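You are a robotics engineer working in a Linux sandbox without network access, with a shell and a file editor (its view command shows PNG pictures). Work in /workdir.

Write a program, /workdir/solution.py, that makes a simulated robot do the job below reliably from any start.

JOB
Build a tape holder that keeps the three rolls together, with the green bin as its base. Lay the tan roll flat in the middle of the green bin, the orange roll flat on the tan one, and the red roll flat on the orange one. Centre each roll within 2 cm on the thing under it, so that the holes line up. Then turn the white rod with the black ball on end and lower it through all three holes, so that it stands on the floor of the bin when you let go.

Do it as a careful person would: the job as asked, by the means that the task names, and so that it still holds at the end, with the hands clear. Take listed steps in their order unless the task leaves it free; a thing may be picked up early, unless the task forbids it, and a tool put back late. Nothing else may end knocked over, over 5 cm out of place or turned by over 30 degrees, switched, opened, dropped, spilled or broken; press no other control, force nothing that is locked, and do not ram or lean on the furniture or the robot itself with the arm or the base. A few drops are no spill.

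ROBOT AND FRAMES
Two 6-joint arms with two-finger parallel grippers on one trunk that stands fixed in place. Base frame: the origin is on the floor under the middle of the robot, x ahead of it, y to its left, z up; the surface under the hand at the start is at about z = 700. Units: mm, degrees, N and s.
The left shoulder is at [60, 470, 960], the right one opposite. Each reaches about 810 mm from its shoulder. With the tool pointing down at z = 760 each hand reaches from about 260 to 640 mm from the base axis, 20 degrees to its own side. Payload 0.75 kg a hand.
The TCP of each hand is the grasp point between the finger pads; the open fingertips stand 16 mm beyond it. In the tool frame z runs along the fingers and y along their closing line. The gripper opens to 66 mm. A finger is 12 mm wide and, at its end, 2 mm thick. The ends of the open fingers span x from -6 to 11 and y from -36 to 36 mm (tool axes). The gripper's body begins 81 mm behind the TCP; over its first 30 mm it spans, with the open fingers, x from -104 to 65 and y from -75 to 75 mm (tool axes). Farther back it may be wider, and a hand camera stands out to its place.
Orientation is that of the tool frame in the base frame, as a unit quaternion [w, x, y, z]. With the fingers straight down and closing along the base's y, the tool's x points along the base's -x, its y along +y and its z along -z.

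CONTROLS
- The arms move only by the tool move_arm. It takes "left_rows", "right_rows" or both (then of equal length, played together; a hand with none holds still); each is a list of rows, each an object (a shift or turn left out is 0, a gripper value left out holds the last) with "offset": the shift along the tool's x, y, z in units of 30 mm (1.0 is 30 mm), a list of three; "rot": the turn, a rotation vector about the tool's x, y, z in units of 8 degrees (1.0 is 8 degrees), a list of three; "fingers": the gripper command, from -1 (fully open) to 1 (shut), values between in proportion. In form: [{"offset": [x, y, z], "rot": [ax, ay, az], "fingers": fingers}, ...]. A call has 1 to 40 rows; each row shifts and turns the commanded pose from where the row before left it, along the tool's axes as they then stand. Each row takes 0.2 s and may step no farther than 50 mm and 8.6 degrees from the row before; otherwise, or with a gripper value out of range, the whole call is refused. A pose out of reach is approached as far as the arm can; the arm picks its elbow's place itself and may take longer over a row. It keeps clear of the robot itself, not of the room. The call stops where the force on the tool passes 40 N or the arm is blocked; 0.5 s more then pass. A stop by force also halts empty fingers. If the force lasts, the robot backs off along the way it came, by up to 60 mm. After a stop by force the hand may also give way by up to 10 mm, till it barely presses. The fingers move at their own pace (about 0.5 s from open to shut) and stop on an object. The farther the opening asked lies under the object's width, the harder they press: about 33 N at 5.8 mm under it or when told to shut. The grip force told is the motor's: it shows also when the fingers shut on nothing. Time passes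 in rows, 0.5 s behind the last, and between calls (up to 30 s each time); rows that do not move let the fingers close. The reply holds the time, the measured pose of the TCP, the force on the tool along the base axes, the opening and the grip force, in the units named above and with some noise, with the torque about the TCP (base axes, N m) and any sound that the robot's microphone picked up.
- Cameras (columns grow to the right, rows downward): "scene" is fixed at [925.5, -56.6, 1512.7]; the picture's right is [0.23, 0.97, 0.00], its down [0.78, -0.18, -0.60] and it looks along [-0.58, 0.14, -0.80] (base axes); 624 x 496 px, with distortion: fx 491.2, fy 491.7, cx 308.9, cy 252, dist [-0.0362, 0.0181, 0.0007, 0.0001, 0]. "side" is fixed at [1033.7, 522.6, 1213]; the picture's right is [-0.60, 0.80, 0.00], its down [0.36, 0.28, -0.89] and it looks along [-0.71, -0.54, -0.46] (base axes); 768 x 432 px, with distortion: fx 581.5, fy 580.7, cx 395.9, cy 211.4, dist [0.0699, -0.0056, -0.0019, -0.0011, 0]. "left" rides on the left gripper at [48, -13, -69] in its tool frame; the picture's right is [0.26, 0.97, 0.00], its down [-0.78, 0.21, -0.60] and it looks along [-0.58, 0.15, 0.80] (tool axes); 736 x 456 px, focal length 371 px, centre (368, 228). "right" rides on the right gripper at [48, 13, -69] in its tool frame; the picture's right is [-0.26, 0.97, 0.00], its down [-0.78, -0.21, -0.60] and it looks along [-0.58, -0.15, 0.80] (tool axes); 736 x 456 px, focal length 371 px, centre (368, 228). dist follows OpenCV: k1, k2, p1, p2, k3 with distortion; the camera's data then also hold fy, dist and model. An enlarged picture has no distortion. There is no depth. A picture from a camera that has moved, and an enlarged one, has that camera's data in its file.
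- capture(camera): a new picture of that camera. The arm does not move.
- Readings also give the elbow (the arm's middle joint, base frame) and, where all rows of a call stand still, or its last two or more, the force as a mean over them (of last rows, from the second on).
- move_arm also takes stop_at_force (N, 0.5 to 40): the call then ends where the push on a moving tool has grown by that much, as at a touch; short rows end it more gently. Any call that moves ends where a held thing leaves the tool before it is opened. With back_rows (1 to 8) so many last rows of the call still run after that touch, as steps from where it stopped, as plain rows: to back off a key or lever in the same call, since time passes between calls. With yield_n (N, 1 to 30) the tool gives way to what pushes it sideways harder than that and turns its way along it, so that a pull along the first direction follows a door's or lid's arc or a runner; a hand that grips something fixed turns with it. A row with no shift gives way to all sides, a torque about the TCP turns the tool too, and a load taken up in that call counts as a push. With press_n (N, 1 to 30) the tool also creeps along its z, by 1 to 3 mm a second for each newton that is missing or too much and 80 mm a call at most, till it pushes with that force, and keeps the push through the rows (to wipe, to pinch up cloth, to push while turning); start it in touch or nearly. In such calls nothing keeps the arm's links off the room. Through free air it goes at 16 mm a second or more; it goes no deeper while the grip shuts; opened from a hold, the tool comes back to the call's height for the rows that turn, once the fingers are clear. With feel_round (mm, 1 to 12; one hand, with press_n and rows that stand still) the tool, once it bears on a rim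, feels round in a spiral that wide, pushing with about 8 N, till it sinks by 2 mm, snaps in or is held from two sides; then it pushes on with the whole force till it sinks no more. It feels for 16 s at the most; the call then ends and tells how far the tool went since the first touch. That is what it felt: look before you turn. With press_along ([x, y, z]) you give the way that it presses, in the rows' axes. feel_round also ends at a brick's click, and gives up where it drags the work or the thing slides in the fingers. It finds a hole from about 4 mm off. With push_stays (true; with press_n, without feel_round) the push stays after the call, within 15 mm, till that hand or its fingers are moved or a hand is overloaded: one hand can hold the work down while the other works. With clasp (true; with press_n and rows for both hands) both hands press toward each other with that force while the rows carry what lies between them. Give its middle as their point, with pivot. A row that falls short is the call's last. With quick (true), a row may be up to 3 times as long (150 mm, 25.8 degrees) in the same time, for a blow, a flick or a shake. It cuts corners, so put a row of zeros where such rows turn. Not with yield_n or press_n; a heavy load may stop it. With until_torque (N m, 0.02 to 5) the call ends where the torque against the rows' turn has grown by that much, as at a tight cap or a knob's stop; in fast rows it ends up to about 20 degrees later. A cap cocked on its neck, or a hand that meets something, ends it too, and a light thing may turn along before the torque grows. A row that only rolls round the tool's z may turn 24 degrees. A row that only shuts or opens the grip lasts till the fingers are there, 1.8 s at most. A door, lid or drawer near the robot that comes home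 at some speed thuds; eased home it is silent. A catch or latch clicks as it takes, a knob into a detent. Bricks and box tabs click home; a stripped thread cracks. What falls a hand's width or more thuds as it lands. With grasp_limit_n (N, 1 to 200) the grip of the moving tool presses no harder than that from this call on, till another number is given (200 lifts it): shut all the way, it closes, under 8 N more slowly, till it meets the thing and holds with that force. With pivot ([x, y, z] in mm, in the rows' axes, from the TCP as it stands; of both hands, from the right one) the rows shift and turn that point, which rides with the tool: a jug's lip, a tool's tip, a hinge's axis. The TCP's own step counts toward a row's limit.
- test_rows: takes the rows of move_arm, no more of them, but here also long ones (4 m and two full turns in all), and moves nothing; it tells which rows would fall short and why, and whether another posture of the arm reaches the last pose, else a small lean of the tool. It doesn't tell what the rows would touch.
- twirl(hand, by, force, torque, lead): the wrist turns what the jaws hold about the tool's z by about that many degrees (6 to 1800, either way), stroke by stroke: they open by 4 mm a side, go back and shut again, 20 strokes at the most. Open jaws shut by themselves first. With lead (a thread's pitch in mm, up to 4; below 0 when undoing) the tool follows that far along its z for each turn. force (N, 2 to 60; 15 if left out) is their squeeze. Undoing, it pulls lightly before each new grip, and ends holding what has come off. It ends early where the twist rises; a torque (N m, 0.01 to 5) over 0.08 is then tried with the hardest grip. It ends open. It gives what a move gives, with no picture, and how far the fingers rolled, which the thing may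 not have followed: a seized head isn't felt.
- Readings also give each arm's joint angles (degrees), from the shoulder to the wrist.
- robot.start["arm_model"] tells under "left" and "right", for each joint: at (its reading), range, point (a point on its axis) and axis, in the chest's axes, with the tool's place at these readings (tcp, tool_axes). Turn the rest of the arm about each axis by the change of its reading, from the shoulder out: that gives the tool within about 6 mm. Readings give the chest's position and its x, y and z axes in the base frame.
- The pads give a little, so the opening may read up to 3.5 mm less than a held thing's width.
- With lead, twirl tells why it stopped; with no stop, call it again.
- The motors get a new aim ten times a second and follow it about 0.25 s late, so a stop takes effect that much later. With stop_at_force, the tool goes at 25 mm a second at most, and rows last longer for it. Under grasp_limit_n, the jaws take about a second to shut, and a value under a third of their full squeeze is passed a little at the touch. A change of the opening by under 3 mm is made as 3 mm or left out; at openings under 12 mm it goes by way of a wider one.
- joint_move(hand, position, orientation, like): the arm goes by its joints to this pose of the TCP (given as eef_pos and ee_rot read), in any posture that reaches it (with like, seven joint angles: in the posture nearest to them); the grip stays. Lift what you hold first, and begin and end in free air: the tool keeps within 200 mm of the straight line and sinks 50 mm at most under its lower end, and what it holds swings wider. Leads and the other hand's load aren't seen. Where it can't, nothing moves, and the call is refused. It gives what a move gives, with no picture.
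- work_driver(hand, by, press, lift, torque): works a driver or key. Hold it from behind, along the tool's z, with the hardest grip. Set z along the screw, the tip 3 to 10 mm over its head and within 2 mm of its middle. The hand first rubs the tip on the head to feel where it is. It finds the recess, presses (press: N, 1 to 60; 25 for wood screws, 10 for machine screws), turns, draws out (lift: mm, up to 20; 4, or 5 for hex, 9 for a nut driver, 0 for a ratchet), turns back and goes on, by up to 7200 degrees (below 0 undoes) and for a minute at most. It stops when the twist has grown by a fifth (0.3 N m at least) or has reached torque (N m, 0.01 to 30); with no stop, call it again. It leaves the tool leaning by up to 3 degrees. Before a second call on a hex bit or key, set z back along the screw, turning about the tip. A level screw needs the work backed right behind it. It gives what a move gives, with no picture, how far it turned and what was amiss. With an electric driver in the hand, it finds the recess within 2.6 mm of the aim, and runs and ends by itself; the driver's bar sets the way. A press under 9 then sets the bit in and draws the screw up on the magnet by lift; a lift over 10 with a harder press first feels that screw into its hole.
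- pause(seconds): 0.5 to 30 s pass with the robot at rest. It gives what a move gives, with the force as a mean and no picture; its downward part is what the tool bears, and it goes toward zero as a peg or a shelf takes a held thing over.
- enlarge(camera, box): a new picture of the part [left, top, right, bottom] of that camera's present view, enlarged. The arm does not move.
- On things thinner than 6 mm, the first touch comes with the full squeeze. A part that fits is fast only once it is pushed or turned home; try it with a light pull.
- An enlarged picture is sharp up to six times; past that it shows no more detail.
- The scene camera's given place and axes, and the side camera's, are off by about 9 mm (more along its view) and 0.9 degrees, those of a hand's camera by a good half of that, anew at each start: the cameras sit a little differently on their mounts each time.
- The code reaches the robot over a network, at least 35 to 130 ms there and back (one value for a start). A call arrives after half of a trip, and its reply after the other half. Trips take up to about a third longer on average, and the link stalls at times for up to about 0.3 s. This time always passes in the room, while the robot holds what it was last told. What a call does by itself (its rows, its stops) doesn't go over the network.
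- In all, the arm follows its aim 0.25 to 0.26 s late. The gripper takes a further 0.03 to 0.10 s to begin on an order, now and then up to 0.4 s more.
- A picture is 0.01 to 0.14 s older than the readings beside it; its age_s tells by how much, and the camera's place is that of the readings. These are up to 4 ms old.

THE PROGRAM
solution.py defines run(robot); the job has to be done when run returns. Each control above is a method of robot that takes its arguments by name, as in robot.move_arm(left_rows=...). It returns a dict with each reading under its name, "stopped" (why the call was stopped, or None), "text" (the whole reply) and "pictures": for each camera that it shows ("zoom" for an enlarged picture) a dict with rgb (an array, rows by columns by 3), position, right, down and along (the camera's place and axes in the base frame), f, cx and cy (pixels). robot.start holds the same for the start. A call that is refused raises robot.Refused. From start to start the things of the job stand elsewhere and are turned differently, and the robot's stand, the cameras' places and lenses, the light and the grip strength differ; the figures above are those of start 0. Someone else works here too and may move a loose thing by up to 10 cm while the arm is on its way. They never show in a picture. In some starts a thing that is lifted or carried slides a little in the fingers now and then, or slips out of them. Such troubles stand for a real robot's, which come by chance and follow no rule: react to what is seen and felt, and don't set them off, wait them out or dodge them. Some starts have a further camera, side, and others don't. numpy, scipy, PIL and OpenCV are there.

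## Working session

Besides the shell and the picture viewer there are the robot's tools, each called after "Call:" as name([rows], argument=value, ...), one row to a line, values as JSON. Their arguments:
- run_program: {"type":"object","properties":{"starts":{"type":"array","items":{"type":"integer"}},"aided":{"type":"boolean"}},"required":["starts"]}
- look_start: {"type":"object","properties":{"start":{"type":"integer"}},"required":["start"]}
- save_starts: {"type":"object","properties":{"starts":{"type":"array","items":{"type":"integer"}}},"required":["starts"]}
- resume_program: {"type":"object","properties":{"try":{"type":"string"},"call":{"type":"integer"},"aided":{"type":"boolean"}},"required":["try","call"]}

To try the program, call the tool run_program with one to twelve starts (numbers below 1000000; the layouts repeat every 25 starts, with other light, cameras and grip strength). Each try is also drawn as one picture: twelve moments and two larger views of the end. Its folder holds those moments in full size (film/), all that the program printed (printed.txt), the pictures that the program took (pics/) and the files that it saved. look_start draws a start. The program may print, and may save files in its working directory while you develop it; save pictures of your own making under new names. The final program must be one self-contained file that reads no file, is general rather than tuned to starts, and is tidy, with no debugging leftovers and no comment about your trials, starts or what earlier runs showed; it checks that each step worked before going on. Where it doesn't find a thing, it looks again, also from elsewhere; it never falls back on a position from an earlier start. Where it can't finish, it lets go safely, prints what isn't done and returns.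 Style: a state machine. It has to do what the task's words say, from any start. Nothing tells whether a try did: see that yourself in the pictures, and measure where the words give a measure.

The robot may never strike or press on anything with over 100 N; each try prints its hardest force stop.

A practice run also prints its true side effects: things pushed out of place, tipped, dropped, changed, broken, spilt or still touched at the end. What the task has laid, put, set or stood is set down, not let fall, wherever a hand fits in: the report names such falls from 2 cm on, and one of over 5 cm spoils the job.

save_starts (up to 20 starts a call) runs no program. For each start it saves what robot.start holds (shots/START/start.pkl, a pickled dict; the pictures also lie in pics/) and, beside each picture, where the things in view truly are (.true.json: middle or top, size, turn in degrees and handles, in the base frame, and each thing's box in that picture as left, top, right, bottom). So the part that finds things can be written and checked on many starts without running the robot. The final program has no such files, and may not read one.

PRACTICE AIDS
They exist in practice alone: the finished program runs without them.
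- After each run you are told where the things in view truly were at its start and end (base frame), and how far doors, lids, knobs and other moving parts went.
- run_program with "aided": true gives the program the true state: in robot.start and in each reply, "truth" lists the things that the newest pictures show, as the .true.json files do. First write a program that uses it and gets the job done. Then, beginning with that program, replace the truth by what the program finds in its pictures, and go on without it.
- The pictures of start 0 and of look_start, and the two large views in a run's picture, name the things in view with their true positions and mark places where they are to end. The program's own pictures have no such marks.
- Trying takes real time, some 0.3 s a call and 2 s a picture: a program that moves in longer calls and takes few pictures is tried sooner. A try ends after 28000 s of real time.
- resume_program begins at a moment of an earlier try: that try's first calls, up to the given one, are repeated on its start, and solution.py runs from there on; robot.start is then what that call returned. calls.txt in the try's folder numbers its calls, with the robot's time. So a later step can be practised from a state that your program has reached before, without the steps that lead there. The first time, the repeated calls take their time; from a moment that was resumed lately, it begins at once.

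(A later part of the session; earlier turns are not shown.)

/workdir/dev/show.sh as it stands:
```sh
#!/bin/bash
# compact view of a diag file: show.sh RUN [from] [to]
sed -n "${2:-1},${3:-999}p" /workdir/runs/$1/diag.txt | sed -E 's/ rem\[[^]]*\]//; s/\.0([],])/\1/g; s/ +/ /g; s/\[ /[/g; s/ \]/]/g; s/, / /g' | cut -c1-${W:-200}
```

```bash
cd /workdir && cat dev/common.py dev/t12.py dev/t11.py dev/mont.py; for r in 013_start0 013_start4; do echo == $r; dev/show.sh $r; done
```

```text
import pickle,json,glob,sys,os,time
sys.path.insert(0,'/workdir/dev')
for _f in sorted(glob.glob('/workdir/src/*.py')):
    if os.environ.get('UPTO') and os.path.basename(_f)[0]>os.environ['UPTO']: break
    exec(compile(open(_f).read(),_f,'exec'))
from mont import mont
np.set_printoptions(precision=2,suppress=True,linewidth=200)
NAMES={'tape roll':'tan','marking tape roll':'orange','warning tape roll':'red','parts bin':'bin','downrod':'rod'}
def true_things(T):
    out={}
    for t in T:
        n=NAMES.get(t['name'])
        if n is None: continue
        c=np.array(t['centre'],float);R=turn([0,0,t['yaw']])
        if n=='bin': o=Bin();o.pose=pose(c-30*UP,R)
        elif n=='rod': o=Rod();o.pose=pose(c,R)
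        else: o=Roll(n,50 if n=='orange' else 48);o.pose=pose(c,R)
        o.found=True;o.t=t;out[n]=o
    return out
def draw(view,matches,scale=1):
    im=np.clip(view.rgb[:,:,::-1]*255,0,255).astype(np.uint8).copy()
    im=cv2.resize(im,None,fx=scale,fy=scale)
    for m in matches:
        if m.view is not view: continue
        loc=m.thing.edges(to_local(m.thing.pose,view.camera[:3,3])).arrays()[0]
        for p in view.project(to_world(m.thing.pose,loc)):
            if abs(p).max()<5000: cv2.circle(im,tuple(((p+.5)*scale-.5).round().astype(int)),1,(255,0,255),-1)
        e=m.errors()
        for p,q,s in zip(m.target,e,m.scale):
            cv2.circle(im,tuple(((p+.5)*scale-.5).round().astype(int)),2,(0,255,255) if abs(q)<0.6+1/s else (0,0,255),1)
    return im
def qpose(r,h):
    q=r[h+'_ee_rot'];return pose(r[h+'_eef_pos'],Rotation.from_quat([q[1],q[2],q[3],q[0]]).as_matrix())
import sys;sys.path.insert(0,'/workdir/dev')
from t11 import *
def desc(m,merit):
    if m is None: return 'NONE'
    a=m.arm;c=a.coordinates(m.pick);w=m.way_down();d=a.coordinates(w[-1])
    return f"{a.hand} {merit:.0f} pick r{c[0]:.0f} spin{c[3]:.0f} lean{c[4]:.0f},{c[5]:.0f} ease{a.ease(m.pick):.0f} -> r{d[0]:.0f} spin{d[3]:.0f} lean{d[4]:.0f},{d[5]:.0f} ease{min(a.ease(t) for t in w):.0f} q{a.solve(w[-1])[0].round()}"
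for n in map(int,sys.argv[1:]):
    r=Fake(n);W=World(r);W.refresh()
    sh=(r.T['bin'].position-W.bin.position)*[1,1,0]
    for b in(*W.things,*(v.body for v in W.views.values())): b.pose=moved(b.pose,sh)
    W.chart_table();arms=[Arm(r,h) for h in HANDS]
    for th in W.order[1:]:
        t0=time.time();P=Planner(W,arms,[]);merit,m=P.direct(th)
        if m is None:
            merit=0;m=P.relay(th);print(n,th.name,'RELAY',desc(m,merit),m and m.spot[:2,3],'%.1fs'%(time.time()-t0))
            if m: th.pose=m.spot;merit,m=P.direct(th)
        print(n,th.name,desc(m,merit),'%.1fs'%(time.time()-t0))
        cells=np.linalg.norm(GRID-th.position[:2],axis=-1)<75
        th.pose=pose(W.seat(th))
        b=((W.bare>0)|cells&(W.lookup(W.bare,np.c_[GRID.reshape(-1,2),np.zeros(GRID.size//2)]).reshape(cells.shape)>=0)).astype(np.uint8)
        b&=np.max([table_area(v) for v in W.views.values()],axis=0);W.bare=CELL*cv2.distanceTransform(b,cv2.DIST_L2,3)
import sys;sys.path.insert(0,'/workdir/dev')
from common import *
class Fake:
    def __init__(s,n,side=True):
        s.start=pickle.load(open(f'shots/{n}/start.pkl','rb'));TT=[]
        if not side: s.start['pictures'].pop('side',None)
        for f in glob.glob(f'shots/{n}/pics/*.true.json'): TT+=json.load(open(f))['things']
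        s.T=true_things(TT)
    def capture(s,camera): return s.start
def rigid(A,B):
    a,b=A-A.mean(0),B-B.mean(0);ang=np.arctan2(np.sum(a[:,0]*b[:,1]-a[:,1]*b[:,0]),np.sum(a*b));R=about_z(np.degrees(ang))[:2,:2]
    return B.mean(0)-A.mean(0),np.degrees(ang),b-a@R.T
if __name__=='__main__':
  ims=[]
  for n in range(33):
    for side in (True,False):
        r=Fake(n,side);t0=time.time();W=World(r);W.survey();un=[t for t in W.order if not t.found or t.tilt>0.1]
        ks=[(k,t) for k,t in zip(('bin','tan','orange','red','rod'),W.order) if t.found and k in r.T]
        sh,an,res=rigid(np.array([r.T[k].position[:2] for k,t in ks]),np.array([t.position[:2] for k,t in ks]))
        print(n,side,'unseen',[t.name for t in un],'shift',sh,'%.2f'%an,'res',np.linalg.norm(res,axis=1),'yaw',[round(wrap(bearing(t.pose[:3,0])-r.T[k].t['yaw']-an,180 if k=='bin' else 360),1) for k,t in ks if k in('bin','rod')],'%.1fs'%(time.time()-t0))
        if n<12:
            im=np.dstack([np.clip(W.bare*5,0,255),np.clip(W.bare*5,0,255),255*(W.tidy==0)]).astype(np.uint8);ims.append(im)
  mont(ims,4,'dev/a.png',scale=1)
import sys,cv2,numpy as np
def mont(ims,cols,out,labels=None,scale=1.0):
    ims=[cv2.resize(i,None,fx=scale,fy=scale,interpolation=cv2.INTER_AREA) if scale!=1 else i.copy() for i in ims]
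    h=max(i.shape[0] for i in ims);w=max(i.shape[1] for i in ims)
    rows=(len(ims)+cols-1)//cols
    M=np.zeros((rows*h,cols*w,3),np.uint8)
    for k,i in enumerate(ims):
        if labels: cv2.putText(i,str(labels[k]),(5,18),0,0.6,(0,255,255),2)
        M[k//cols*h:k//cols*h+i.shape[0],k%cols*w:k%cols*w+i.shape[1]]=i
    cv2.imwrite(out,M)
if __name__=='__main__':
    out,cols,scale=sys.argv[1],int(sys.argv[2]),float(sys.argv[3])
    fs=sys.argv[4:]
    mont([cv2.imread(f) for f in fs],cols,out,[f.split('/')[-1][:-4] for f in fs],scale)
== 013_start0
[4] survey ->PLAN gauge[-3.6 4.8] green[0. 0. 0.] tan[-1. -1. 0.] orange[0.6 -0.3 -0.] red[0.2 0.6 0.] rod[-0.8 0.5 -0.] holder 1
[4] plan ->APPROACH tan roll left pick[417. 51. 0. -10.] drop[581. 48. -0. -10.]
[10] approach->GRASP w44.0 tool[440.3 317.5 779.8] off[-1.4 -0.3 0.9 3.6 -2. -0.4] true[399 306 724] tilt0 est-true[-0.8 -0.4 0.] tilt0.0
 probe w15.7 phase1.4
[13] grasp ->LIFT w15.7 tool[442.7 320.1 738.4] true[402 306 724] tilt0 est-true[-3.8 -0.2 0.] tilt0.0 phase1.4
[15] lift ->CARRY w15.7 tool[440.3 321.1 768.9] true[399 308 755] tilt1 est-true[-0.8 -0.3 -0.] tilt0.7 held[5.3 -44. 13.5] ax[-10.2 -0. -56.4]
[18] carry ->ALIGN w15.7 tool[467. 66.5 839.4] true[424 71 826] tilt8 est-true[-26.1 236.3 -71.] tilt0.7 held[5.3 -44. 13.5] ax[-10.2 -0. -56.4]
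[25] align ->LOWER w15.7 tool[468.9 66.2 816.5] true[424 69 804] tilt8 est-true[0.3 0.2 0.6] tilt8.1 inbin[0.9 0.3 74.] ph-1.0 held[5.3 -44. 13.5] ax[-10.2 0. -56.4]
[33] lower ->RELEASE w15.7 tool[470.8 67.8 745.8] true[427 72 731] tilt0 est-true[-0.1 -0.4 0.] tilt0.5 inbin[-0.6 -1.3 1.] ph0.0 held[4.4 -44. 14.1] ax[-9.6 0.2 -56.5]
[38] release ->SURVEY w26.7 tool[472.1 67.8 801.9] true[427 72 730] tilt0 est-true[0.5 0.1 0.3] tilt0.0 inbin[-0.6 -1.3 0.] ph0.0
[43] survey ->PLAN gauge[-2.1 -1.1] green[0. 0. 0.] tan[0.6 -0.7 0.3] orange[1.2 -0.6 -0.] red[0.7 0.2 0.] rod[-1.1 0.3 -0.] holder 2
[43] plan ->APPROACH orange roll right pick[432. 33. 0. 20.] drop[628. 152. -0. 20.]
[47] approach->TROUBLE w44.0 tool[361. -167.1 851.8] off[0. 0. 0. 0. 0. 0.] true[349 -123 725] tilt0 est-true[1.2 -0.6 -0.] tilt0.0
Trouble in APPROACH: the right hand's camera doesn't show the orange roll where it was
[47] recover ->WITHDRAW w44.0 tool[361. -167.1 851.8] true[349 -123 725] tilt0 est-true[1.2 -0.6 -0.] tilt0.0
[49] withdraw->SURVEY w58.1 tool[360.4 -165.4 901.6] true[349 -123 725] tilt0 est-true[1.2 -0.6 -0.] tilt0.0
[54] survey ->PLAN gauge[-2.2 -1.5] green[0. 0. 0.] tan[0.4 -0.4 0.3] orange[1.3 -0.7 -0.] red[0.8 0.1 0.] rod[-1.3 0.3 -0.] holder 2
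[54] plan ->APPROACH orange roll right pick[415. 66. -0. 20.] drop[628. 152. -0. 20.]
[58] approach->TROUBLE w44.0 tool[341.7 -167.6 849.1] off[0. 0. 0. 0. 0. 0.] true[349 -123 725] tilt0 est-true[1.3 -0.8 -0.] tilt0.0
Trouble in APPROACH: the right hand's camera doesn't show the orange roll where it was
[58] recover ->WITHDRAW w44.0 tool[341.7 -167.6 849.1] true[349 -123 725] tilt0 est-true[1.3 -0.8 -0.] tilt0.0
[60] withdraw->SURVEY w58.1 tool[341.4 -166.6 898.9] true[349 -123 725] tilt0 est-true[1.3 -0.8 -0.] tilt0.0
[63] survey ->PLAN gauge[-2. -1.6] green[0. 0. 0.] tan[-5.7 -1.8 -6.] orange[1.3 -0.8 -0.] red[0.9 -0. 0.] rod[-1.3 0.5 0.] holder 1
[63] plan ->APPROACH tan roll left pick[559. -24. 0. 0.] drop[514. 41. 0. 0.]
[67] approach->TROUBLE w43.7 tool[401.4 29.5 816.1] off[-1.3 -0.1 0.7 3.9 -1.7 -0.7] true[427 72 730] tilt0 est-true[-6.9 1. -6.] tilt0.0
Trouble in APPROACH: the left hand's camera doesn't show the tan roll where it was
[67] recover ->WITHDRAW w43.7 tool[401.4 29.5 816.1] true[427 72 730] tilt0 est-true[-6.9 1. -6.] tilt0.0
[69] withdraw->SURVEY w57.8 tool[401. 26.3 866.8] true[427 72 730] tilt0 est-true[-6.9 1. -6.] tilt0.0
[72] survey ->PLAN gauge[-1.9 -1.7] green[0. 0. 0.] tan[-5.8 -1.8 -6.] orange[1.4 -0.8 -0.] red[1. -0. 0.] rod[-1.4 0.5 -0.] holder 1
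[72] plan ->APPROACH tan roll left pick[570. 44. 0. -10.] drop[575. 49. -0. -10.]
[78] approach->GRASP w43.7 tool[466.4 69.6 784.2] off[-2.2 -1.9 5. 4.8 -5.5 -2.4] true[427 72 730] tilt0 est-true[-6.1 -5.4 -6.] tilt0.0
[80] grasp ->TROUBLE w43.5 tool[476.3 69. 739.9] true[435 71 730] tilt0 est-true[-5.1 -5.4 -6.] tilt0.0 phase14.7
Trouble in GRASP: the left hand's camera doesn't show the tan roll where it was
[80] recover ->WITHDRAW w43.5 tool[476.3 69. 739.9] true[435 71 730] tilt0 est-true[-5.1 -5.4 -6.] tilt0.0
[82] withdraw->SURVEY w57.5 tool[485. 69.2 788.] true[441 73 730] tilt0 est-true[-3.1 -6.4 -6.] tilt0.0
[85] survey ->PLAN gauge[-2.2 -1.8] green[0. 0. 0.] tan[-5.5 -2.8 -6.] orange[1.4 -0.6 -0.] red[0.9 0. 0.] rod[-1.4 0.6 0.] holder 1
[85] plan ->APPROACH tan roll left pick[582. -126. 0. 10.] drop[584. -129. 0. 10.]
[91] approach->GRASP w44.0 tool[479.4 68.5 781.8] off[-2.8 -0.3 1.4 6.2 -1.8 -0.7] true[441 73 730] tilt0 est-true[-8.9 -1.7 -6.] tilt0.0
 probe w15.9 phase-1.9
[95] grasp ->LIFT w15.9 tool[485.9 65.3 734.9] true[446 74 731] tilt1 est-true[-5. -1.7 -7.] tilt0.0 phase-1.9
[97] lift ->CARRY w15.9 tool[483.4 68.2 764.8] true[443 77 761] tilt1 est-true[-2.8 1.1 -5.9] tilt0.3 held[-1.8 44.2 9.8] ax[9.6 0.2 -56.5]
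[100] carry ->ALIGN w15.9 tool[487.3 71.2 837.4] true[454 74 837] tilt8 est-true[-21.7 3.3 -81.9] tilt0.3 held[-1.8 44.2 9.8] ax[9.6 0.2 -56.5]
[107] align ->LOWER w15.9 tool[497.4 66.3 813.2] true[454 71 805] tilt8 est-true[-0.9 -0.3 -0.3] tilt8.2 inbin[-2.2 0.1 75.] ph-2.0 held[-1.9 44.3 9.9] ax[9.7 0.1 -56.5]
[115] lower ->RELEASE w15.9 tool[499. 70.9 740.4] true[455 77 730] tilt0 est-true[0. 0.5 0.2] tilt0.8 inbin[-0.5 -1.3 0.] ph-1.0 held[-2.3 44.4 9.9] ax[10.5 -0.1 -56.3]
[120] release ->SURVEY w26.7 tool[499.3 70.5 798.1] true[455 77 730] tilt0 est-true[0.2 0.2 0.3] tilt0.0 inbin[-0.5 -1.3 0.] ph-1.0
[125] survey ->PLAN gauge[-2.8 -1.7] green[0. 0. 0.] tan[-0.4 -0.6 0.3] orange[1.4 -0.2 -0.] red[0.6 0.3 -0.] rod[-1.8 0.9 -0.] holder 2
[125] plan ->APPROACH orange roll left pick[634. -152. -0. 20.] drop[519. -129. 0. 20.]
[131] approach->GRASP w43.7 tool[306.7 -113. 787.2] off[-0.9 1.5 -2.5 3.5 0.9 -0.4] true[349 -123 725] tilt0 est-true[1.2 -0.3 -0.] tilt0.0
 probe w16.5 phase1.1
 probe w16.2 phase-4.0
[139] grasp ->LIFT w16.2 tool[308.2 -108.7 741.6] true[350 -116 725] tilt0 est-true[0.2 -7.3 -0.] tilt0.0 phase-4.0
[141] lift ->CARRY w16.2 tool[306.1 -107.9 771.9] true[347 -115 755] tilt0 est-true[2. -0.4 0.4] tilt0.6 held[-5.9 -43.5 15.2] ax[18.8 0. -54.1]
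[144] carry ->ALIGN w16.2 tool[409.2 81.4 845.] true[447 77 825] tilt8 est-true[-98.1 -192.6 -69.6] tilt0.6 held[-5.9 -43.5 15.2] ax[18.8 0. -54.1]
[151] align ->LOWER w16.2 tool[413.5 84.8 828.7] true[456 77 810] tilt8 est-true[-0.4 0.2 0.6] tilt8.1 inbin[-1.4 -1.8 80.] ph4.0 held[-5.9 -43.6 15.1] ax[18.8 0.2 -54.1]
[159] lower ->RELEASE w16.2 tool[413.8 83.7 796.] true[458 80 779] tilt0 est-true[-1. -0.9 0.8] tilt0.2 inbin[-1.4 -1.8 49.] ph4.0 held[-5.7 -43.5 15.1] ax[18.8 0.3 -54.1]
[164] release ->SURVEY w27.3 tool[412.7 82.7 851.1] true[458 80 779] tilt0 est-true[-0.8 -0.9 0.3] tilt0.0 inbin[-1.4 -1.8 49.] ph4.0
[169] survey ->PLAN gauge[-2.9 -2.5] green[0. 0. 0.] tan[-3.7 -3.2 0.3] orange[-0.1 -1.7 0.3] red[0.3 -0.2 0.] rod[-2.6 0.4 0.] holder 3
[169] plan ->APPROACH red roll right pick[655. -155. -0. 30.] drop[657. -159. 0. 30.]
[176] approach->GRASP w44.0 tool[614.5 -130.7 790.8] off[-0.9 1.2 -2.4 1.7 1.5 1.] true[617 -86 724] tilt0 est-true[-0.2 0.1 0.] tilt0.0
 probe w17.0 phase0.8
[179] grasp ->LIFT w17.0 tool[617.8 -130.8 745.] true[614 -87 724] tilt0 est-true[2.8 1.1 0.] tilt0.0 phase0.8
[181] lift ->CARRY w17.0 tool[614.2 -132.7 769.1] true[611 -90 747] tilt0 est-true[-0.5 1.2 0.7] tilt0.4 held[-8.5 -44.1 19.6] ax[28.3 0. -49.8]
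[184] carry ->ALIGN w15.9 tool[476.8 38.7 892.3] true[463 77 868] tilt6 est-true[147.5 -165.9 -120.3] tilt0.4 held[-8.5 -44.1 19.6] ax[28.3 0. -49.8]
[191] align ->LOWER w15.9 tool[475.8 39.1 880.2] true[457 80 856] tilt1 est-true[-1. -0.7 0.9] tilt0.5 inbin[-0.5 -1.3 126.] ph17.0 held[-6.9 -44.5 22.8] ax[23.1 -0.5 -52.4]
[199] lower ->RELEASE w15.7 tool[474.9 39.3 855.8] true[455 80 828] tilt0 est-true[-1. -1. 0.4] tilt0.2 inbin[1.3 -0.5 98.] ph-18.0 held[-7.6 -44.4 27.1] ax[19.7 -0.7 -53.8]
[204] release ->SURVEY w33.8 tool[472.8 34.6 912.9] true[455 80 828] tilt0 est-true[-0.6 -0.7 0.3] tilt0.0 inbin[1.3 -0.5 98.] ph-17.0
[210] survey ->PLAN gauge[-3.2 -2.6] green[0. 0. 0.] tan[-4.4 -2.8 0.3] orange[-0.4 -1. 0.3] red[-0.3 -0.9 0.3] rod[-3. 0.3 -0.] holder 4
[210] plan ->APPROACH rod left pick[526. -77. 0. 10.] drop[553. -149. 0. 32.]
[216] approach->GRASP w55.9 tool[517.9 214.6 768.3] off[-1.6 0.5 -1.2 4.5 0.9 -1.6] true[574 274 721] tilt0 est-true[-2.9 0.2 0.] tilt0.0
[219] grasp ->LIFT w39.2 tool[520.3 216. 721.7] true[574 274 721] tilt0 est-true[-2.9 0.2 0.] tilt0.0
[220] lift ->CARRY w37.3 tool[517.2 216.5 911.6] true[521 208 830] tilt94 est-true[50.1 66.2 -109.] tilt0.0 held[-40.5 0. 71.5] ax[30.4 0. -48.6]
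[223] carry ->ALIGN w37.3 tool[451.5 82.3 1057.6] true[467 56 981] tilt110 est-true[103.5 218. -260.] tilt0.0 held[-40.5 0. 71.5] ax[30.4 0. -48.6]
[227] align ->CARRY w37.0 tool[456.2 76.8 1055.1] true[467 56 981] tilt110 est-true[-0.3 -3.3 -3.2] tilt68.1 inbin[-19.7 16.2 251.] ph-7.0 held[-18.4 -4. 79.5] ax[9.8 2.8 -56.4]
[227] carry ->TROUBLE w37.0 tool[456.2 76.8 1055.1] true[467 56 981] tilt110 est-true[-0.3 -3.3 -3.2] tilt68.1 held[-18.4 -4. 79.5] ax[9.8 2.8 -56.4]
Trouble in CARRY: the rod can't be put down as it is held
[228] recover ->CARRY w37.3 tool[455.9 76.8 1055.8] true[467 56 981] tilt110 est-true[-0.3 -3.3 -3.2] tilt68.1 held[-18.4 -4. 79.5] ax[9.8 2.8 -56.4]
[231] carry ->ALIGN w37.3 tool[453. 82. 1060.4] true[465 60 986] tilt111 est-true[1.1 -7.2 -8.2] tilt68.1 held[-40.5 0. 71.5] ax[30.4 0. -48.6]
[235] align ->CARRY w37.0 tool[452.9 81.9 1059.5] true[465 61 986] tilt111 est-true[-1.3 -3.8 -3.7] tilt67.5 inbin[-15.8 12.5 256.] ph-7.0 held[-18.2 -4.1 79.6] ax[9.6 2.9 -56.4]
[235] carry ->TROUBLE w37.0 tool[452.9 81.9 1059.5] true[465 61 986] tilt111 est-true[-1.3 -3.8 -3.7] tilt67.5 held[-18.2 -4.1 79.6] ax[9.6 2.9 -56.4]
Trouble in CARRY: the rod can't be put down as it is held
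[236] recover ->CARRY w37.3 tool[452.9 82.1 1059.7] true[465 61 986] tilt111 est-true[-1.3 -3.8 -3.7] tilt67.5 held[-18.2 -4.1 79.6] ax[9.6 2.9 -56.4]
[239] carry ->ALIGN w37.3 tool[453.2 81.8 1061.7] true[465 61 989] tilt111 est-true[-1.6 -3.7 -6.7] tilt67.5 held[-40.5 0. 71.5] ax[30.4 0. -48.6]
< truncated lines 175-183 >
...9.3 inbin[-56.4 113.8 70.] ph4.0
[278] survey ->PLAN gauge[-5.1 -2.6] green[0. 0. 0.] tan[-5.2 -3.1 0.3] orange[-1.5 -1. 0.3] red[-1.2 -0.9 0.3] rod[-0.1 -1.1 1.2] holder 4
[278] plan ->APPROACH rod left pick[657. -28. 0. -42.] drop[554. -149. 0. 32.]
[282] approach->TROUBLE w55.6 tool[460.3 -49.1 972.1] off[-0.9 3.3 -5.8 3.9 3.2 -1.] true[459 -48 800] tilt90 est-true[0.1 -1.1 0.9] tilt89.4
Trouble in APPROACH: the left hand's camera doesn't show the rod where it was
[282] recover ->WITHDRAW w55.6 tool[460.3 -49.1 972.1] true[459 -48 800] tilt90 est-true[0.1 -1.1 0.9] tilt89.4
[282] withdraw->TROUBLE w55.6 tool[460.3 -49.1 972.1] true[459 -48 800] tilt90 est-true[0.1 -1.1 0.9] tilt89.4
Trouble in WITHDRAW: -1.109090909090909 is not a number from -1 to 1
[282] recover ->WITHDRAW w55.6 tool[460.3 -49.1 972.1] true[459 -48 800] tilt90 est-true[0.1 -1.1 0.9] tilt89.4
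[282] withdraw->TROUBLE w55.6 tool[460.3 -49.1 972.1] true[459 -48 800] tilt90 est-true[0.1 -1.1 0.9] tilt89.4
Trouble in WITHDRAW: -1.109090909090909 is not a number from -1 to 1
[282] recover ->WITHDRAW w55.6 tool[460.3 -49.1 972.1] true[459 -48 800] tilt90 est-true[0.1 -1.1 0.9] tilt89.4
[282] withdraw->TROUBLE w55.6 tool[460.3 -49.1 972.1] true[459 -48 800] tilt90 est-true[0.1 -1.1 0.9] tilt89.4
Trouble in WITHDRAW: -1.109090909090909 is not a number from -1 to 1
[282] recover ->SURVEY w55.6 tool[460.3 -49.1 972.1] true[459 -48 800] tilt90 est-true[0.1 -1.1 0.9] tilt89.4
[287] survey ->PLAN gauge[-5. -2.4] green[0. 0. 0.] tan[-4.9 -3. 0.3] orange[-1.1 -0.9 0.3] red[-0.9 -1. 0.3] rod[0. -1.1 1.4] holder 4
[287] plan ->APPROACH rod left pick[653. 159. -0. 42.] drop[554. -149. 0. 32.]
[292] approach->TROUBLE w55.6 tool[455.4 -46.2 986.4] off[-0.9 3.3 -5.8 3.9 3.2 -1.] true[459 -48 800] tilt90 est-true[0.2 -1.1 0.7] tilt89.3
Trouble in APPROACH: the left hand's camera doesn't show the rod where it was
[292] recover ->WITHDRAW w55.6 tool[455.4 -46.2 986.4] true[459 -48 800] tilt90 est-true[0.2 -1.1 0.7] tilt89.3
[292] withdraw->TROUBLE w55.6 tool[455.4 -46.2 986.4] true[459 -48 800] tilt90 est-true[0.2 -1.1 0.7] tilt89.3
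Trouble in WITHDRAW: -1.109090909090909 is not a number from -1 to 1
[292] recover ->WITHDRAW w55.6 tool[455.4 -46.2 986.4] true[459 -48 800] tilt90 est-true[0.2 -1.1 0.7] tilt89.3
[292] withdraw->TROUBLE w55.6 tool[455.4 -46.2 986.4] true[459 -48 800] tilt90 est-true[0.2 -1.1 0.7] tilt89.3
Trouble in WITHDRAW: -1.109090909090909 is not a number from -1 to 1
[292] recover ->WITHDRAW w55.6 tool[455.4 -46.2 986.4] true[459 -48 800] tilt90 est-true[0.2 -1.1 0.7] tilt89.3
[292] withdraw->TROUBLE w55.6 tool[455.4 -46.2 986.4] true[459 -48 800] tilt90 est-true[0.2 -1.1 0.7] tilt89.3
Trouble in WITHDRAW: -1.109090909090909 is not a number from -1 to 1
[292] recover ->SURVEY w55.6 tool[455.4 -46.2 986.4] true[459 -48 800] tilt90 est-true[0.2 -1.1 0.7] tilt89.3
[298] survey ->PLAN gauge[-5.2 -2.4] green[0. 0. 0.] tan[-4.9 -2.9 0.3] orange[-1.2 -1. 0.3] red[-1.1 -1. 0.3] rod[-0.1 -1.1 1.3] holder 4
[298] plan ->APPROACH rod left pick[657. 22. 0. -42.] drop[555. -149. 0. 32.]
[302] approach->TROUBLE w55.6 tool[462.1 -48.1 993.1] off[-0.9 3.3 -5.8 3.9 3.2 -1.] true[459 -48 800] tilt90 est-true[0.2 -1. 0.8] tilt89.4
Trouble in APPROACH: the left hand's camera doesn't show the rod where it was
[302] recover ->WITHDRAW w55.6 tool[462.1 -48.1 993.1] true[459 -48 800] tilt90 est-true[0.2 -1. 0.8] tilt89.4
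[302] withdraw->TROUBLE w55.6 tool[462.1 -48.1 993.1] true[459 -48 800] tilt90 est-true[0.2 -1. 0.8] tilt89.4
Trouble in WITHDRAW: -1.109090909090909 is not a number from -1 to 1
[302] recover ->WITHDRAW w55.6 tool[462.1 -48.1 993.1] true[459 -48 800] tilt90 est-true[0.2 -1. 0.8] tilt89.4
[302] withdraw->TROUBLE w55.6 tool[462.1 -48.1 993.1] true[459 -48 800] tilt90 est-true[0.2 -1. 0.8] tilt89.4
Trouble in WITHDRAW: -1.109090909090909 is not a number from -1 to 1
[302] recover ->WITHDRAW w55.6 tool[462.1 -48.1 993.1] true[459 -48 800] tilt90 est-true[0.2 -1. 0.8] tilt89.4
[302] withdraw->TROUBLE w55.6 tool[462.1 -48.1 993.1] true[459 -48 800] tilt90 est-true[0.2 -1. 0.8] tilt89.4
Trouble in WITHDRAW: -1.109090909090909 is not a number from -1 to 1
[302] recover ->SURVEY w55.6 tool[462.1 -48.1 993.1] true[459 -48 800] tilt90 est-true[0.2 -1. 0.8] tilt89.4
[307] survey ->PLAN gauge[-5.1 -2.4] green[0. 0. 0.] tan[-4.8 -2.9 0.3] orange[-0.9 -1.1 0.3] red[-0.9 -1. 0.3] rod[-0. -1.2 1.4] holder 4
[307] plan ->APPROACH rod left pick[653. -134. 8. 30.] drop[555. -149. 0. 32.]
[311] approach->TROUBLE w55.6 tool[460.8 -43.3 990.7] off[-0.9 3.3 -5.8 3.9 3.2 -1.] true[459 -48 800] tilt90 est-true[0.1 -1. 0.8] tilt89.4
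Trouble in APPROACH: the left hand's camera doesn't show the rod where it was
[311] recover ->WITHDRAW w55.6 tool[460.8 -43.3 990.7] true[459 -48 800] tilt90 est-true[0.1 -1. 0.8] tilt89.4
[311] withdraw->TROUBLE w55.6 tool[460.8 -43.3 990.7] true[459 -48 800] tilt90 est-true[0.1 -1. 0.8] tilt89.4
Trouble in WITHDRAW: -1.109090909090909 is not a number from -1 to 1
[311] recover ->WITHDRAW w55.6 tool[460.8 -43.3 990.7] true[459 -48 800] tilt90 est-true[0.1 -1. 0.8] tilt89.4
[311] withdraw->TROUBLE w55.6 tool[460.8 -43.3 990.7] true[459 -48 800] tilt90 est-true[0.1 -1. 0.8] tilt89.4
Trouble in WITHDRAW: -1.109090909090909 is not a number from -1 to 1
[311] recover ->WITHDRAW w55.6 tool[460.8 -43.3 990.7] true[459 -48 800] tilt90 est-true[0.1 -1. 0.8] tilt89.4
[311] withdraw->TROUBLE w55.6 tool[460.8 -43.3 990.7] true[459 -48 800] tilt90 est-true[0.1 -1. 0.8] tilt89.4
Trouble in WITHDRAW: -1.109090909090909 is not a number from -1 to 1
[311] recover ->SURVEY w55.6 tool[460.8 -43.3 990.7] true[459 -48 800] tilt90 est-true[0.1 -1. 0.8] tilt89.4
[316] survey ->PLAN gauge[-5.2 -2.4] green[0. 0. 0.] tan[-4.8 -2.8 0.3] orange[-0.9 -1.1 0.3] red[-1. -1. 0.3] rod[-0.1 -1.1 1.5] holder 4
[316] plan ->APPROACH rod left pick[653. 125. -9. 42.] drop[555. -149. 0. 32.]
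[323] approach->GRASP w55.6 tool[452.4 -48.8 926.] off[-0.9 1.4 -2.9 2.8 0.8 1.1] true[459 -48 800] tilt90 est-true[-0.3 -1. -0.2] tilt89.7
[327] grasp ->LIFT w40.8 tool[454.4 -48.9 883.9] true[459 -48 800] tilt90 est-true[-0.3 -0.2 0.1] tilt89.3
[328] lift ->CARRY w40.8 tool[452.6 -49.2 911.7] true[457 -49 828] tilt90 est-true[1.7 0.8 -27.9] tilt89.3 held[-40.5 0. 71.5] ax[30.4 0. -48.6]
[328] carry ->TROUBLE w40.8 tool[452.6 -49.2 911.7] true[457 -49 828] tilt90 est-true[1.7 0.8 -27.9] tilt89.3 held[-49.7 0. 64.8] ax[36.8 0. -43.9]
Trouble in CARRY: the left arm has no clear way to where it is to go
[329] recover ->CARRY w40.8 tool[452.5 -49.6 912.9] true[457 -49 829] tilt90 est-true[1.7 0.8 -28.9] tilt89.3 held[-49.7 0. 64.8] ax[36.8 0. -43.9]
[329] carry ->TROUBLE w40.8 tool[452.5 -49.6 912.9] true[457 -49 829] tilt90 est-true[1.7 0.8 -28.9] tilt89.3 held[-49.7 0. 64.8] ax[36.8 0. -43.9]
Trouble in CARRY: the left arm has no clear way to where it is to go
[330] sink ->WITHDRAW w40.8 tool[453.7 -51.4 883.7] true[458 -51 800] tilt90 est-true[0.7 2.8 0.1] tilt89.3
[332] withdraw->SURVEY w54.8 tool[453.5 -49.3 933.] true[456 -50 800] tilt90 est-true[2.7 1.8 0.1] tilt89.3
Not in place: rod
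[334] give_up ->DONE w65.9 tool[326.6 444. 1002.6] true[456 -50 800] tilt90 est-true[2.7 1.8 0.1] tilt89.3
== 013_start4
[5] survey ->PLAN gauge[-7.3 15.2] green[0. 0. 0.] tan[0.2 -0.5 0.] orange[-0.5 0.1 0.] red[-0.8 0. 0.] rod[-0.2 -0.7 0.] holder 1
[5] plan ->APPROACH tan roll left pick[459. 53. -0. -20.] drop[630. 19. -0. -20.]
[11] approach->GRASP w44.1 tool[340.7 130.2 789.5] off[-0.9 0.2 -0.5 3.3 0.1 2.] true[384 119 724] tilt0 est-true[-0.3 -0. 0.] tilt0.0
 probe w16.1 phase-2.6
 probe w16.4 phase-5.0
 probe w15.7 phase-0.2
[20] grasp ->LIFT w15.7 tool[338.5 129.7 742.] true[383 118 724] tilt0 est-true[0.7 0.8 0.] tilt0.0 phase-0.2
[22] lift ->CARRY w15.7 tool[338.6 129.8 773.2] true[383 117 755] tilt1 est-true[-0.4 0.8 0.6] tilt0.5 held[5.2 45.8 16.4] ax[-19.8 -0.7 -53.8]
[25] carry ->ALIGN w15.7 tool[338.8 -71.4 844.3] true[384 -69 827] tilt8 est-true[-1.3 186.3 -71.4] tilt0.5 held[5.2 45.8 16.4] ax[-19.8 -0.7 -53.8]
[32] align ->LOWER w15.7 tool[337.8 -74.9 819.4] true[384 -71 803] tilt8 est-true[-0.1 0.1 0.8] tilt8.3 inbin[1.3 0.5 73.] ph2.0 held[5.3 45.7 16.3] ax[-19.8 -0.7 -53.8]
[40] lower ->RELEASE w15.7 tool[338.4 -70. 748.5] true[383 -64 730] tilt0 est-true[0.6 0.3 0.8] tilt0.2 inbin[-0. -2.2 0.] ph1.0 held[5.2 45.8 16.4] ax[-19.7 -0.8 -53.8]
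[45] release ->SURVEY w26.6 tool[340. -71.1 805.3] true[383 -64 730] tilt0 est-true[0.4 0.3 0.3] tilt0.0 inbin[-0. -2.2 0.] ph1.0
[51] survey ->PLAN gauge[-2.7 0.7] green[0. 0. 0.] tan[0.3 -0.5 0.3] orange[-0.1 0.4 -0.] red[-0.4 0.2 0.] rod[-0.2 -0.8 -0.] holder 2
[51] plan ->APPROACH orange roll right pick[410. -66. 0. -0.] drop[555. -51. 0. 0.]
[57] approach->GRASP w44.1 tool[406.1 -259.7 779.2] off[-1.2 -0.7 0.1 1.7 0.7 2.] true[362 -262 725] tilt0 est-true[0.6 2.2 0.] tilt0.0
 probe w15.7 phase-1.0
[60] grasp ->LIFT w15.7 tool[408.8 -257.9 731.9] true[365 -256 725] tilt0 est-true[-2.2 -4.3 0.] tilt0.0 phase-1.0
[62] lift ->CARRY w15.7 tool[405.1 -260.8 764.4] true[361 -260 758] tilt1 est-true[1. 2.2 -0.1] tilt0.7 held[-1.2 43.1 6.9] ax[0.1 -0. -57.3]
[65] carry ->ALIGN w15.7 tool[424.8 -60.1 831.7] true[382 -66 825] tilt8 est-true[-20.7 -192.8 -67.1] tilt0.7 held[-1.2 43.1 6.9] ax[0.1 -0. -57.3]
[72] align ->LOWER w15.7 tool[427. -59.2 812.8] true[384 -65 808] tilt8 est-true[0. 0.3 0.2] tilt8.0 inbin[-0.5 -0.9 78.] ph1.0 held[-0.6 43.1 6.6] ax[-0.5 0.1 -57.3]
[80] lower ->RELEASE w15.7 tool[427.5 -59.9 787.] true[384 -66 779] tilt0 est-true[0.7 0.4 0.8] tilt0.3 inbin[0. 0. 49.] ph1.0 held[-1.3 43.2 6.9] ax[-0.1 -0.2 -57.3]
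[85] release ->SURVEY w26.6 tool[426.5 -60.3 842.2] true[384 -66 779] tilt0 est-true[0.6 0.3 0.3] tilt0.0 inbin[0. 0. 49.] ph1.0
[90] survey ->PLAN gauge[-2.8 0.2] green[0. 0. 0.] tan[-0. 0.1 0.3] orange[0.3 -0.2 0.3] red[-0.2 0.2 0.] rod[-0.2 -0.7 0.] holder 3
[90] plan ->APPROACH red roll right pick[560. -116. -0. 0.] drop[554. -126. 0. 0.]
[96] approach->GRASP w43.8 tool[578.8 -266.8 776.8] off[-1.4 -0.1 -0.8 2.1 0.7 1.9] true[551 -300 724] tilt0 est-true[0.8 -1.5 0.] tilt0.0
 probe w18.5 phase11.0
[99] grasp ->LIFT w18.5 tool[582. -266. 730.9] true[552 -298 725] tilt1 est-true[-0.2 -3.5 -1.] tilt0.0 phase11.0
[101] lift ->CARRY w18.5 tool[577.4 -268.9 760.4] true[548 -301 754] tilt1 est-true[0.3 -0.9 0.3] tilt1.5 held[0.8 44. 6.4] ax[0.5 -0.6 -57.3]
[104] carry ->ALIGN w18.5 tool[382.3 -19.7 871.7] true[383 -66 865] tilt1 est-true[165. -234.6 -110.7] tilt1.5 held[0.8 44. 6.4] ax[0.5 -0.6 -57.3]
[107] align ->LOWER w18.5 tool[382.9 -22. 872.4] true[383 -66 865] tilt1 est-true[0.4 0.2 0.2] tilt0.6 inbin[0.9 -0.5 135.] ph-2.0 held[0.5 43.8 6.9] ax[0.7 -0.4 -57.3]
[117] lower ->RELEASE w18.2 tool[382.9 -20.9 836.5] true[384 -65 829] tilt1 est-true[-0.1 0.4 0.6] tilt0.3 inbin[-0.5 -0.9 99.] ph-3.0 held[0.7 43.7 6.9] ax[0.6 -0.3 -57.3]
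[122] release ->SURVEY w36.4 tool[383.1 -20.5 891.7] true[384 -65 828] tilt0 est-true[-0.2 0.3 0.3] tilt0.0 inbin[-0.5 -0.9 98.] ph-2.0
[127] survey ->PLAN gauge[-2.6 0.7] green[0. 0. 0.] tan[0.3 0.4 0.3] orange[0.7 0. 0.3] red[0.1 0.4 0.3] rod[-0. -0.3 0.] holder 4
[127] plan ->APPROACH rod left pick[551. -117. 8. 0.] drop[624. 151. 0. 56.]
[133] approach->GRASP w55.6 tool[545.1 215.6 768.7] off[-1.2 0.3 -1.4 3.1 0.4 1.9] true[546 131 721] tilt0 est-true[-0.3 -0.7 0.] tilt0.0
[138] grasp ->LIFT w40.9 tool[549.1 214.5 728.5] true[547 131 721] tilt0 est-true[-1.3 -0.7 0.] tilt0.0
[139] lift ->CARRY w40.9 tool[541.7 213.2 904.9] true[548 200 812] tilt84 est-true[-2.3 -69.7 -91.] tilt0.0 held[-65. 0. 47.9] ax[47.5 0. -32.]
[139] carry ->TROUBLE w40.9 tool[541.7 213.2 904.9] true[548 200 812] tilt84 est-true[-2.3 -69.7 -91.] tilt0.0 held[-65. 0. 47.9] ax[47.5 0. -32.]
Trouble in CARRY: the left arm has no clear way to where it is to go
[140] recover ->CARRY w40.9 tool[541.8 212.9 906.4] true[548 200 813] tilt84 est-true[-2.3 -69.7 -92.] tilt0.0 held[-65. 0. 47.9] ax[47.5 0. -32.]
[140] carry ->TROUBLE w40.9 tool[541.8 212.9 906.4] true[548 200 813] tilt84 est-true[-2.3 -69.7 -92.] tilt0.0 held[-65. 0. 47.9] ax[47.5 0. -32.]
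Trouble in CARRY: the left arm has no clear way to where it is to go
[141] recover ->CARRY w40.9 tool[542. 212.7 907.3] true[548 200 814] tilt84 est-true[-2.3 -69.7 -93.] tilt0.0 held[-65. 0. 47.9] ax[47.5 0. -32.]
[141] carry ->TROUBLE w40.9 tool[542. 212.7 907.3] true[548 200 814] tilt84 est-true[-2.3 -69.7 -93.] tilt0.0 held[-65. 0. 47.9] ax[47.5 0. -32.]
Trouble in CARRY: the left arm has no clear way to where it is to go
[142] recover ->SET_ASIDE w40.9 tool[542.2 212.9 908.] true[549 200 815] tilt84 est-true[-3.3 -69.7 -94.] tilt0.0 held[-65. 0. 47.9] ax[47.5 0. -32.]
[142] set_aside->CARRY w40.9 tool[542.2 212.9 908.] true[549 200 815] tilt84 est-true[0.3 78. 45.7] tilt33.5 held[14.4 0. 83.2] ax[-8. 0. -56.7]
[145] carry ->ALIGN w40.9 tool[490.5 233.6 921.] true[487 240 827] tilt92 est-true[61.8 37.8 33.7] tilt33.5 held[14.4 0. 83.2] ax[-8. 0. -56.7]
[153] align ->LOWER w40.2 tool[493. 230. 924.1] true[490 233 830] tilt90 est-true[-0.1 -1.5 1.8] tilt89.7 inbin[-230.2 -218.3 100.] ph-14.0 held[15.5 4.7 90.9] ax[-7.5 -1.8 -56.8]
[162] lower ->RELEASE w40.2 tool[492.7 229.2 893.5] true[490 232 800] tilt90 est-true[-0.7 -1. 1.3] tilt89.9 inbin[-229.7 -217.4 70.] ph5.0 held[16.2 5. 90.7] ax[-7.9 -2. -56.7]
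[167] release ->SURVEY w58.4 tool[492.2 229.9 944.3] true[489 232 800] tilt90 est-true[0.2 -0. 2.2] tilt89.7 inbin[-228.8 -217.9 70.] ph15.0
[172] survey ->PLAN gauge[-3.8 0.1] green[0. 0. 0.] tan[-0.5 0.4 0.3] orange[0.2 -0.2 0.3] red[-0.4 0.1 0.3] rod[0.1 -0.2 2.4] holder 4
[172] plan ->APPROACH rod left pick[494. 93. 0. 0.] drop[624. 151. 0. 56.]
[178] approach->GRASP w56.0 tool[487.5 230.8 928.4] off[-1.1 0.2 -1.1 3.6 0.5 1.7] true[489 232 800] tilt90 est-true[-0.3 -0.8 0.5] tilt89.6
[181] grasp ->LIFT w37.4 tool[485. 228. 882.6] true[490 231 800] tilt90 est-true[-1. 0.5 1.] tilt89.8
[182] lift ->CARRY w37.4 tool[487.6 229.4 919.3] true[493 232 837] tilt90 est-true[-4. -0.5 -36.] tilt89.8 held[-65. 0. 47.9] ax[47.5 0. -32.]
[185] carry ->ALIGN w37.1 tool[378.8 -62.8 1063.1] true[391 -83 984] tilt103 est-true[97.3 313.8 -183.] tilt89.8 held[-65. 0. 47.9] ax[47.5 0. -32.]
[197] align ->LOWER w36.8 tool[381.9 -59.7 1053.2] true[384 -64 974] tilt91 est-true[-0.5 -1. 0.7] tilt88.8 inbin[-0.9 -1.8 244.] ph-18.0 held[-50.6 11.6 59.1] ax[38.8 -6.8 -41.6]
[206] lower ->RELEASE w36.8 tool[383.3 -61.5 883.9] true[384 -64 806] tilt89 est-true[1.5 -1.1 -1.1] tilt89.9 inbin[-0.9 -1.8 76.] ph-3.0 held[-51.6 12.2 58.6] ax[39.5 -7.1 -40.9]
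[211] release ->SURVEY w54.6 tool[382. -60.7 933.6] true[382 -64 806] tilt90 est-true[1.4 1.7 0.3] tilt88.3 inbin[0.9 -2.7 76.] ph6.0
The tape holder is built.
[217] survey ->DONE gauge[-4.5 -0.4] green[0. 0. 0.] tan[0. -0.2 0.3] orange[-0.2 -0.3 0.3] red[-0.7 -0.2 0.3] rod[0.9 1.3 0.5] holder 5
```

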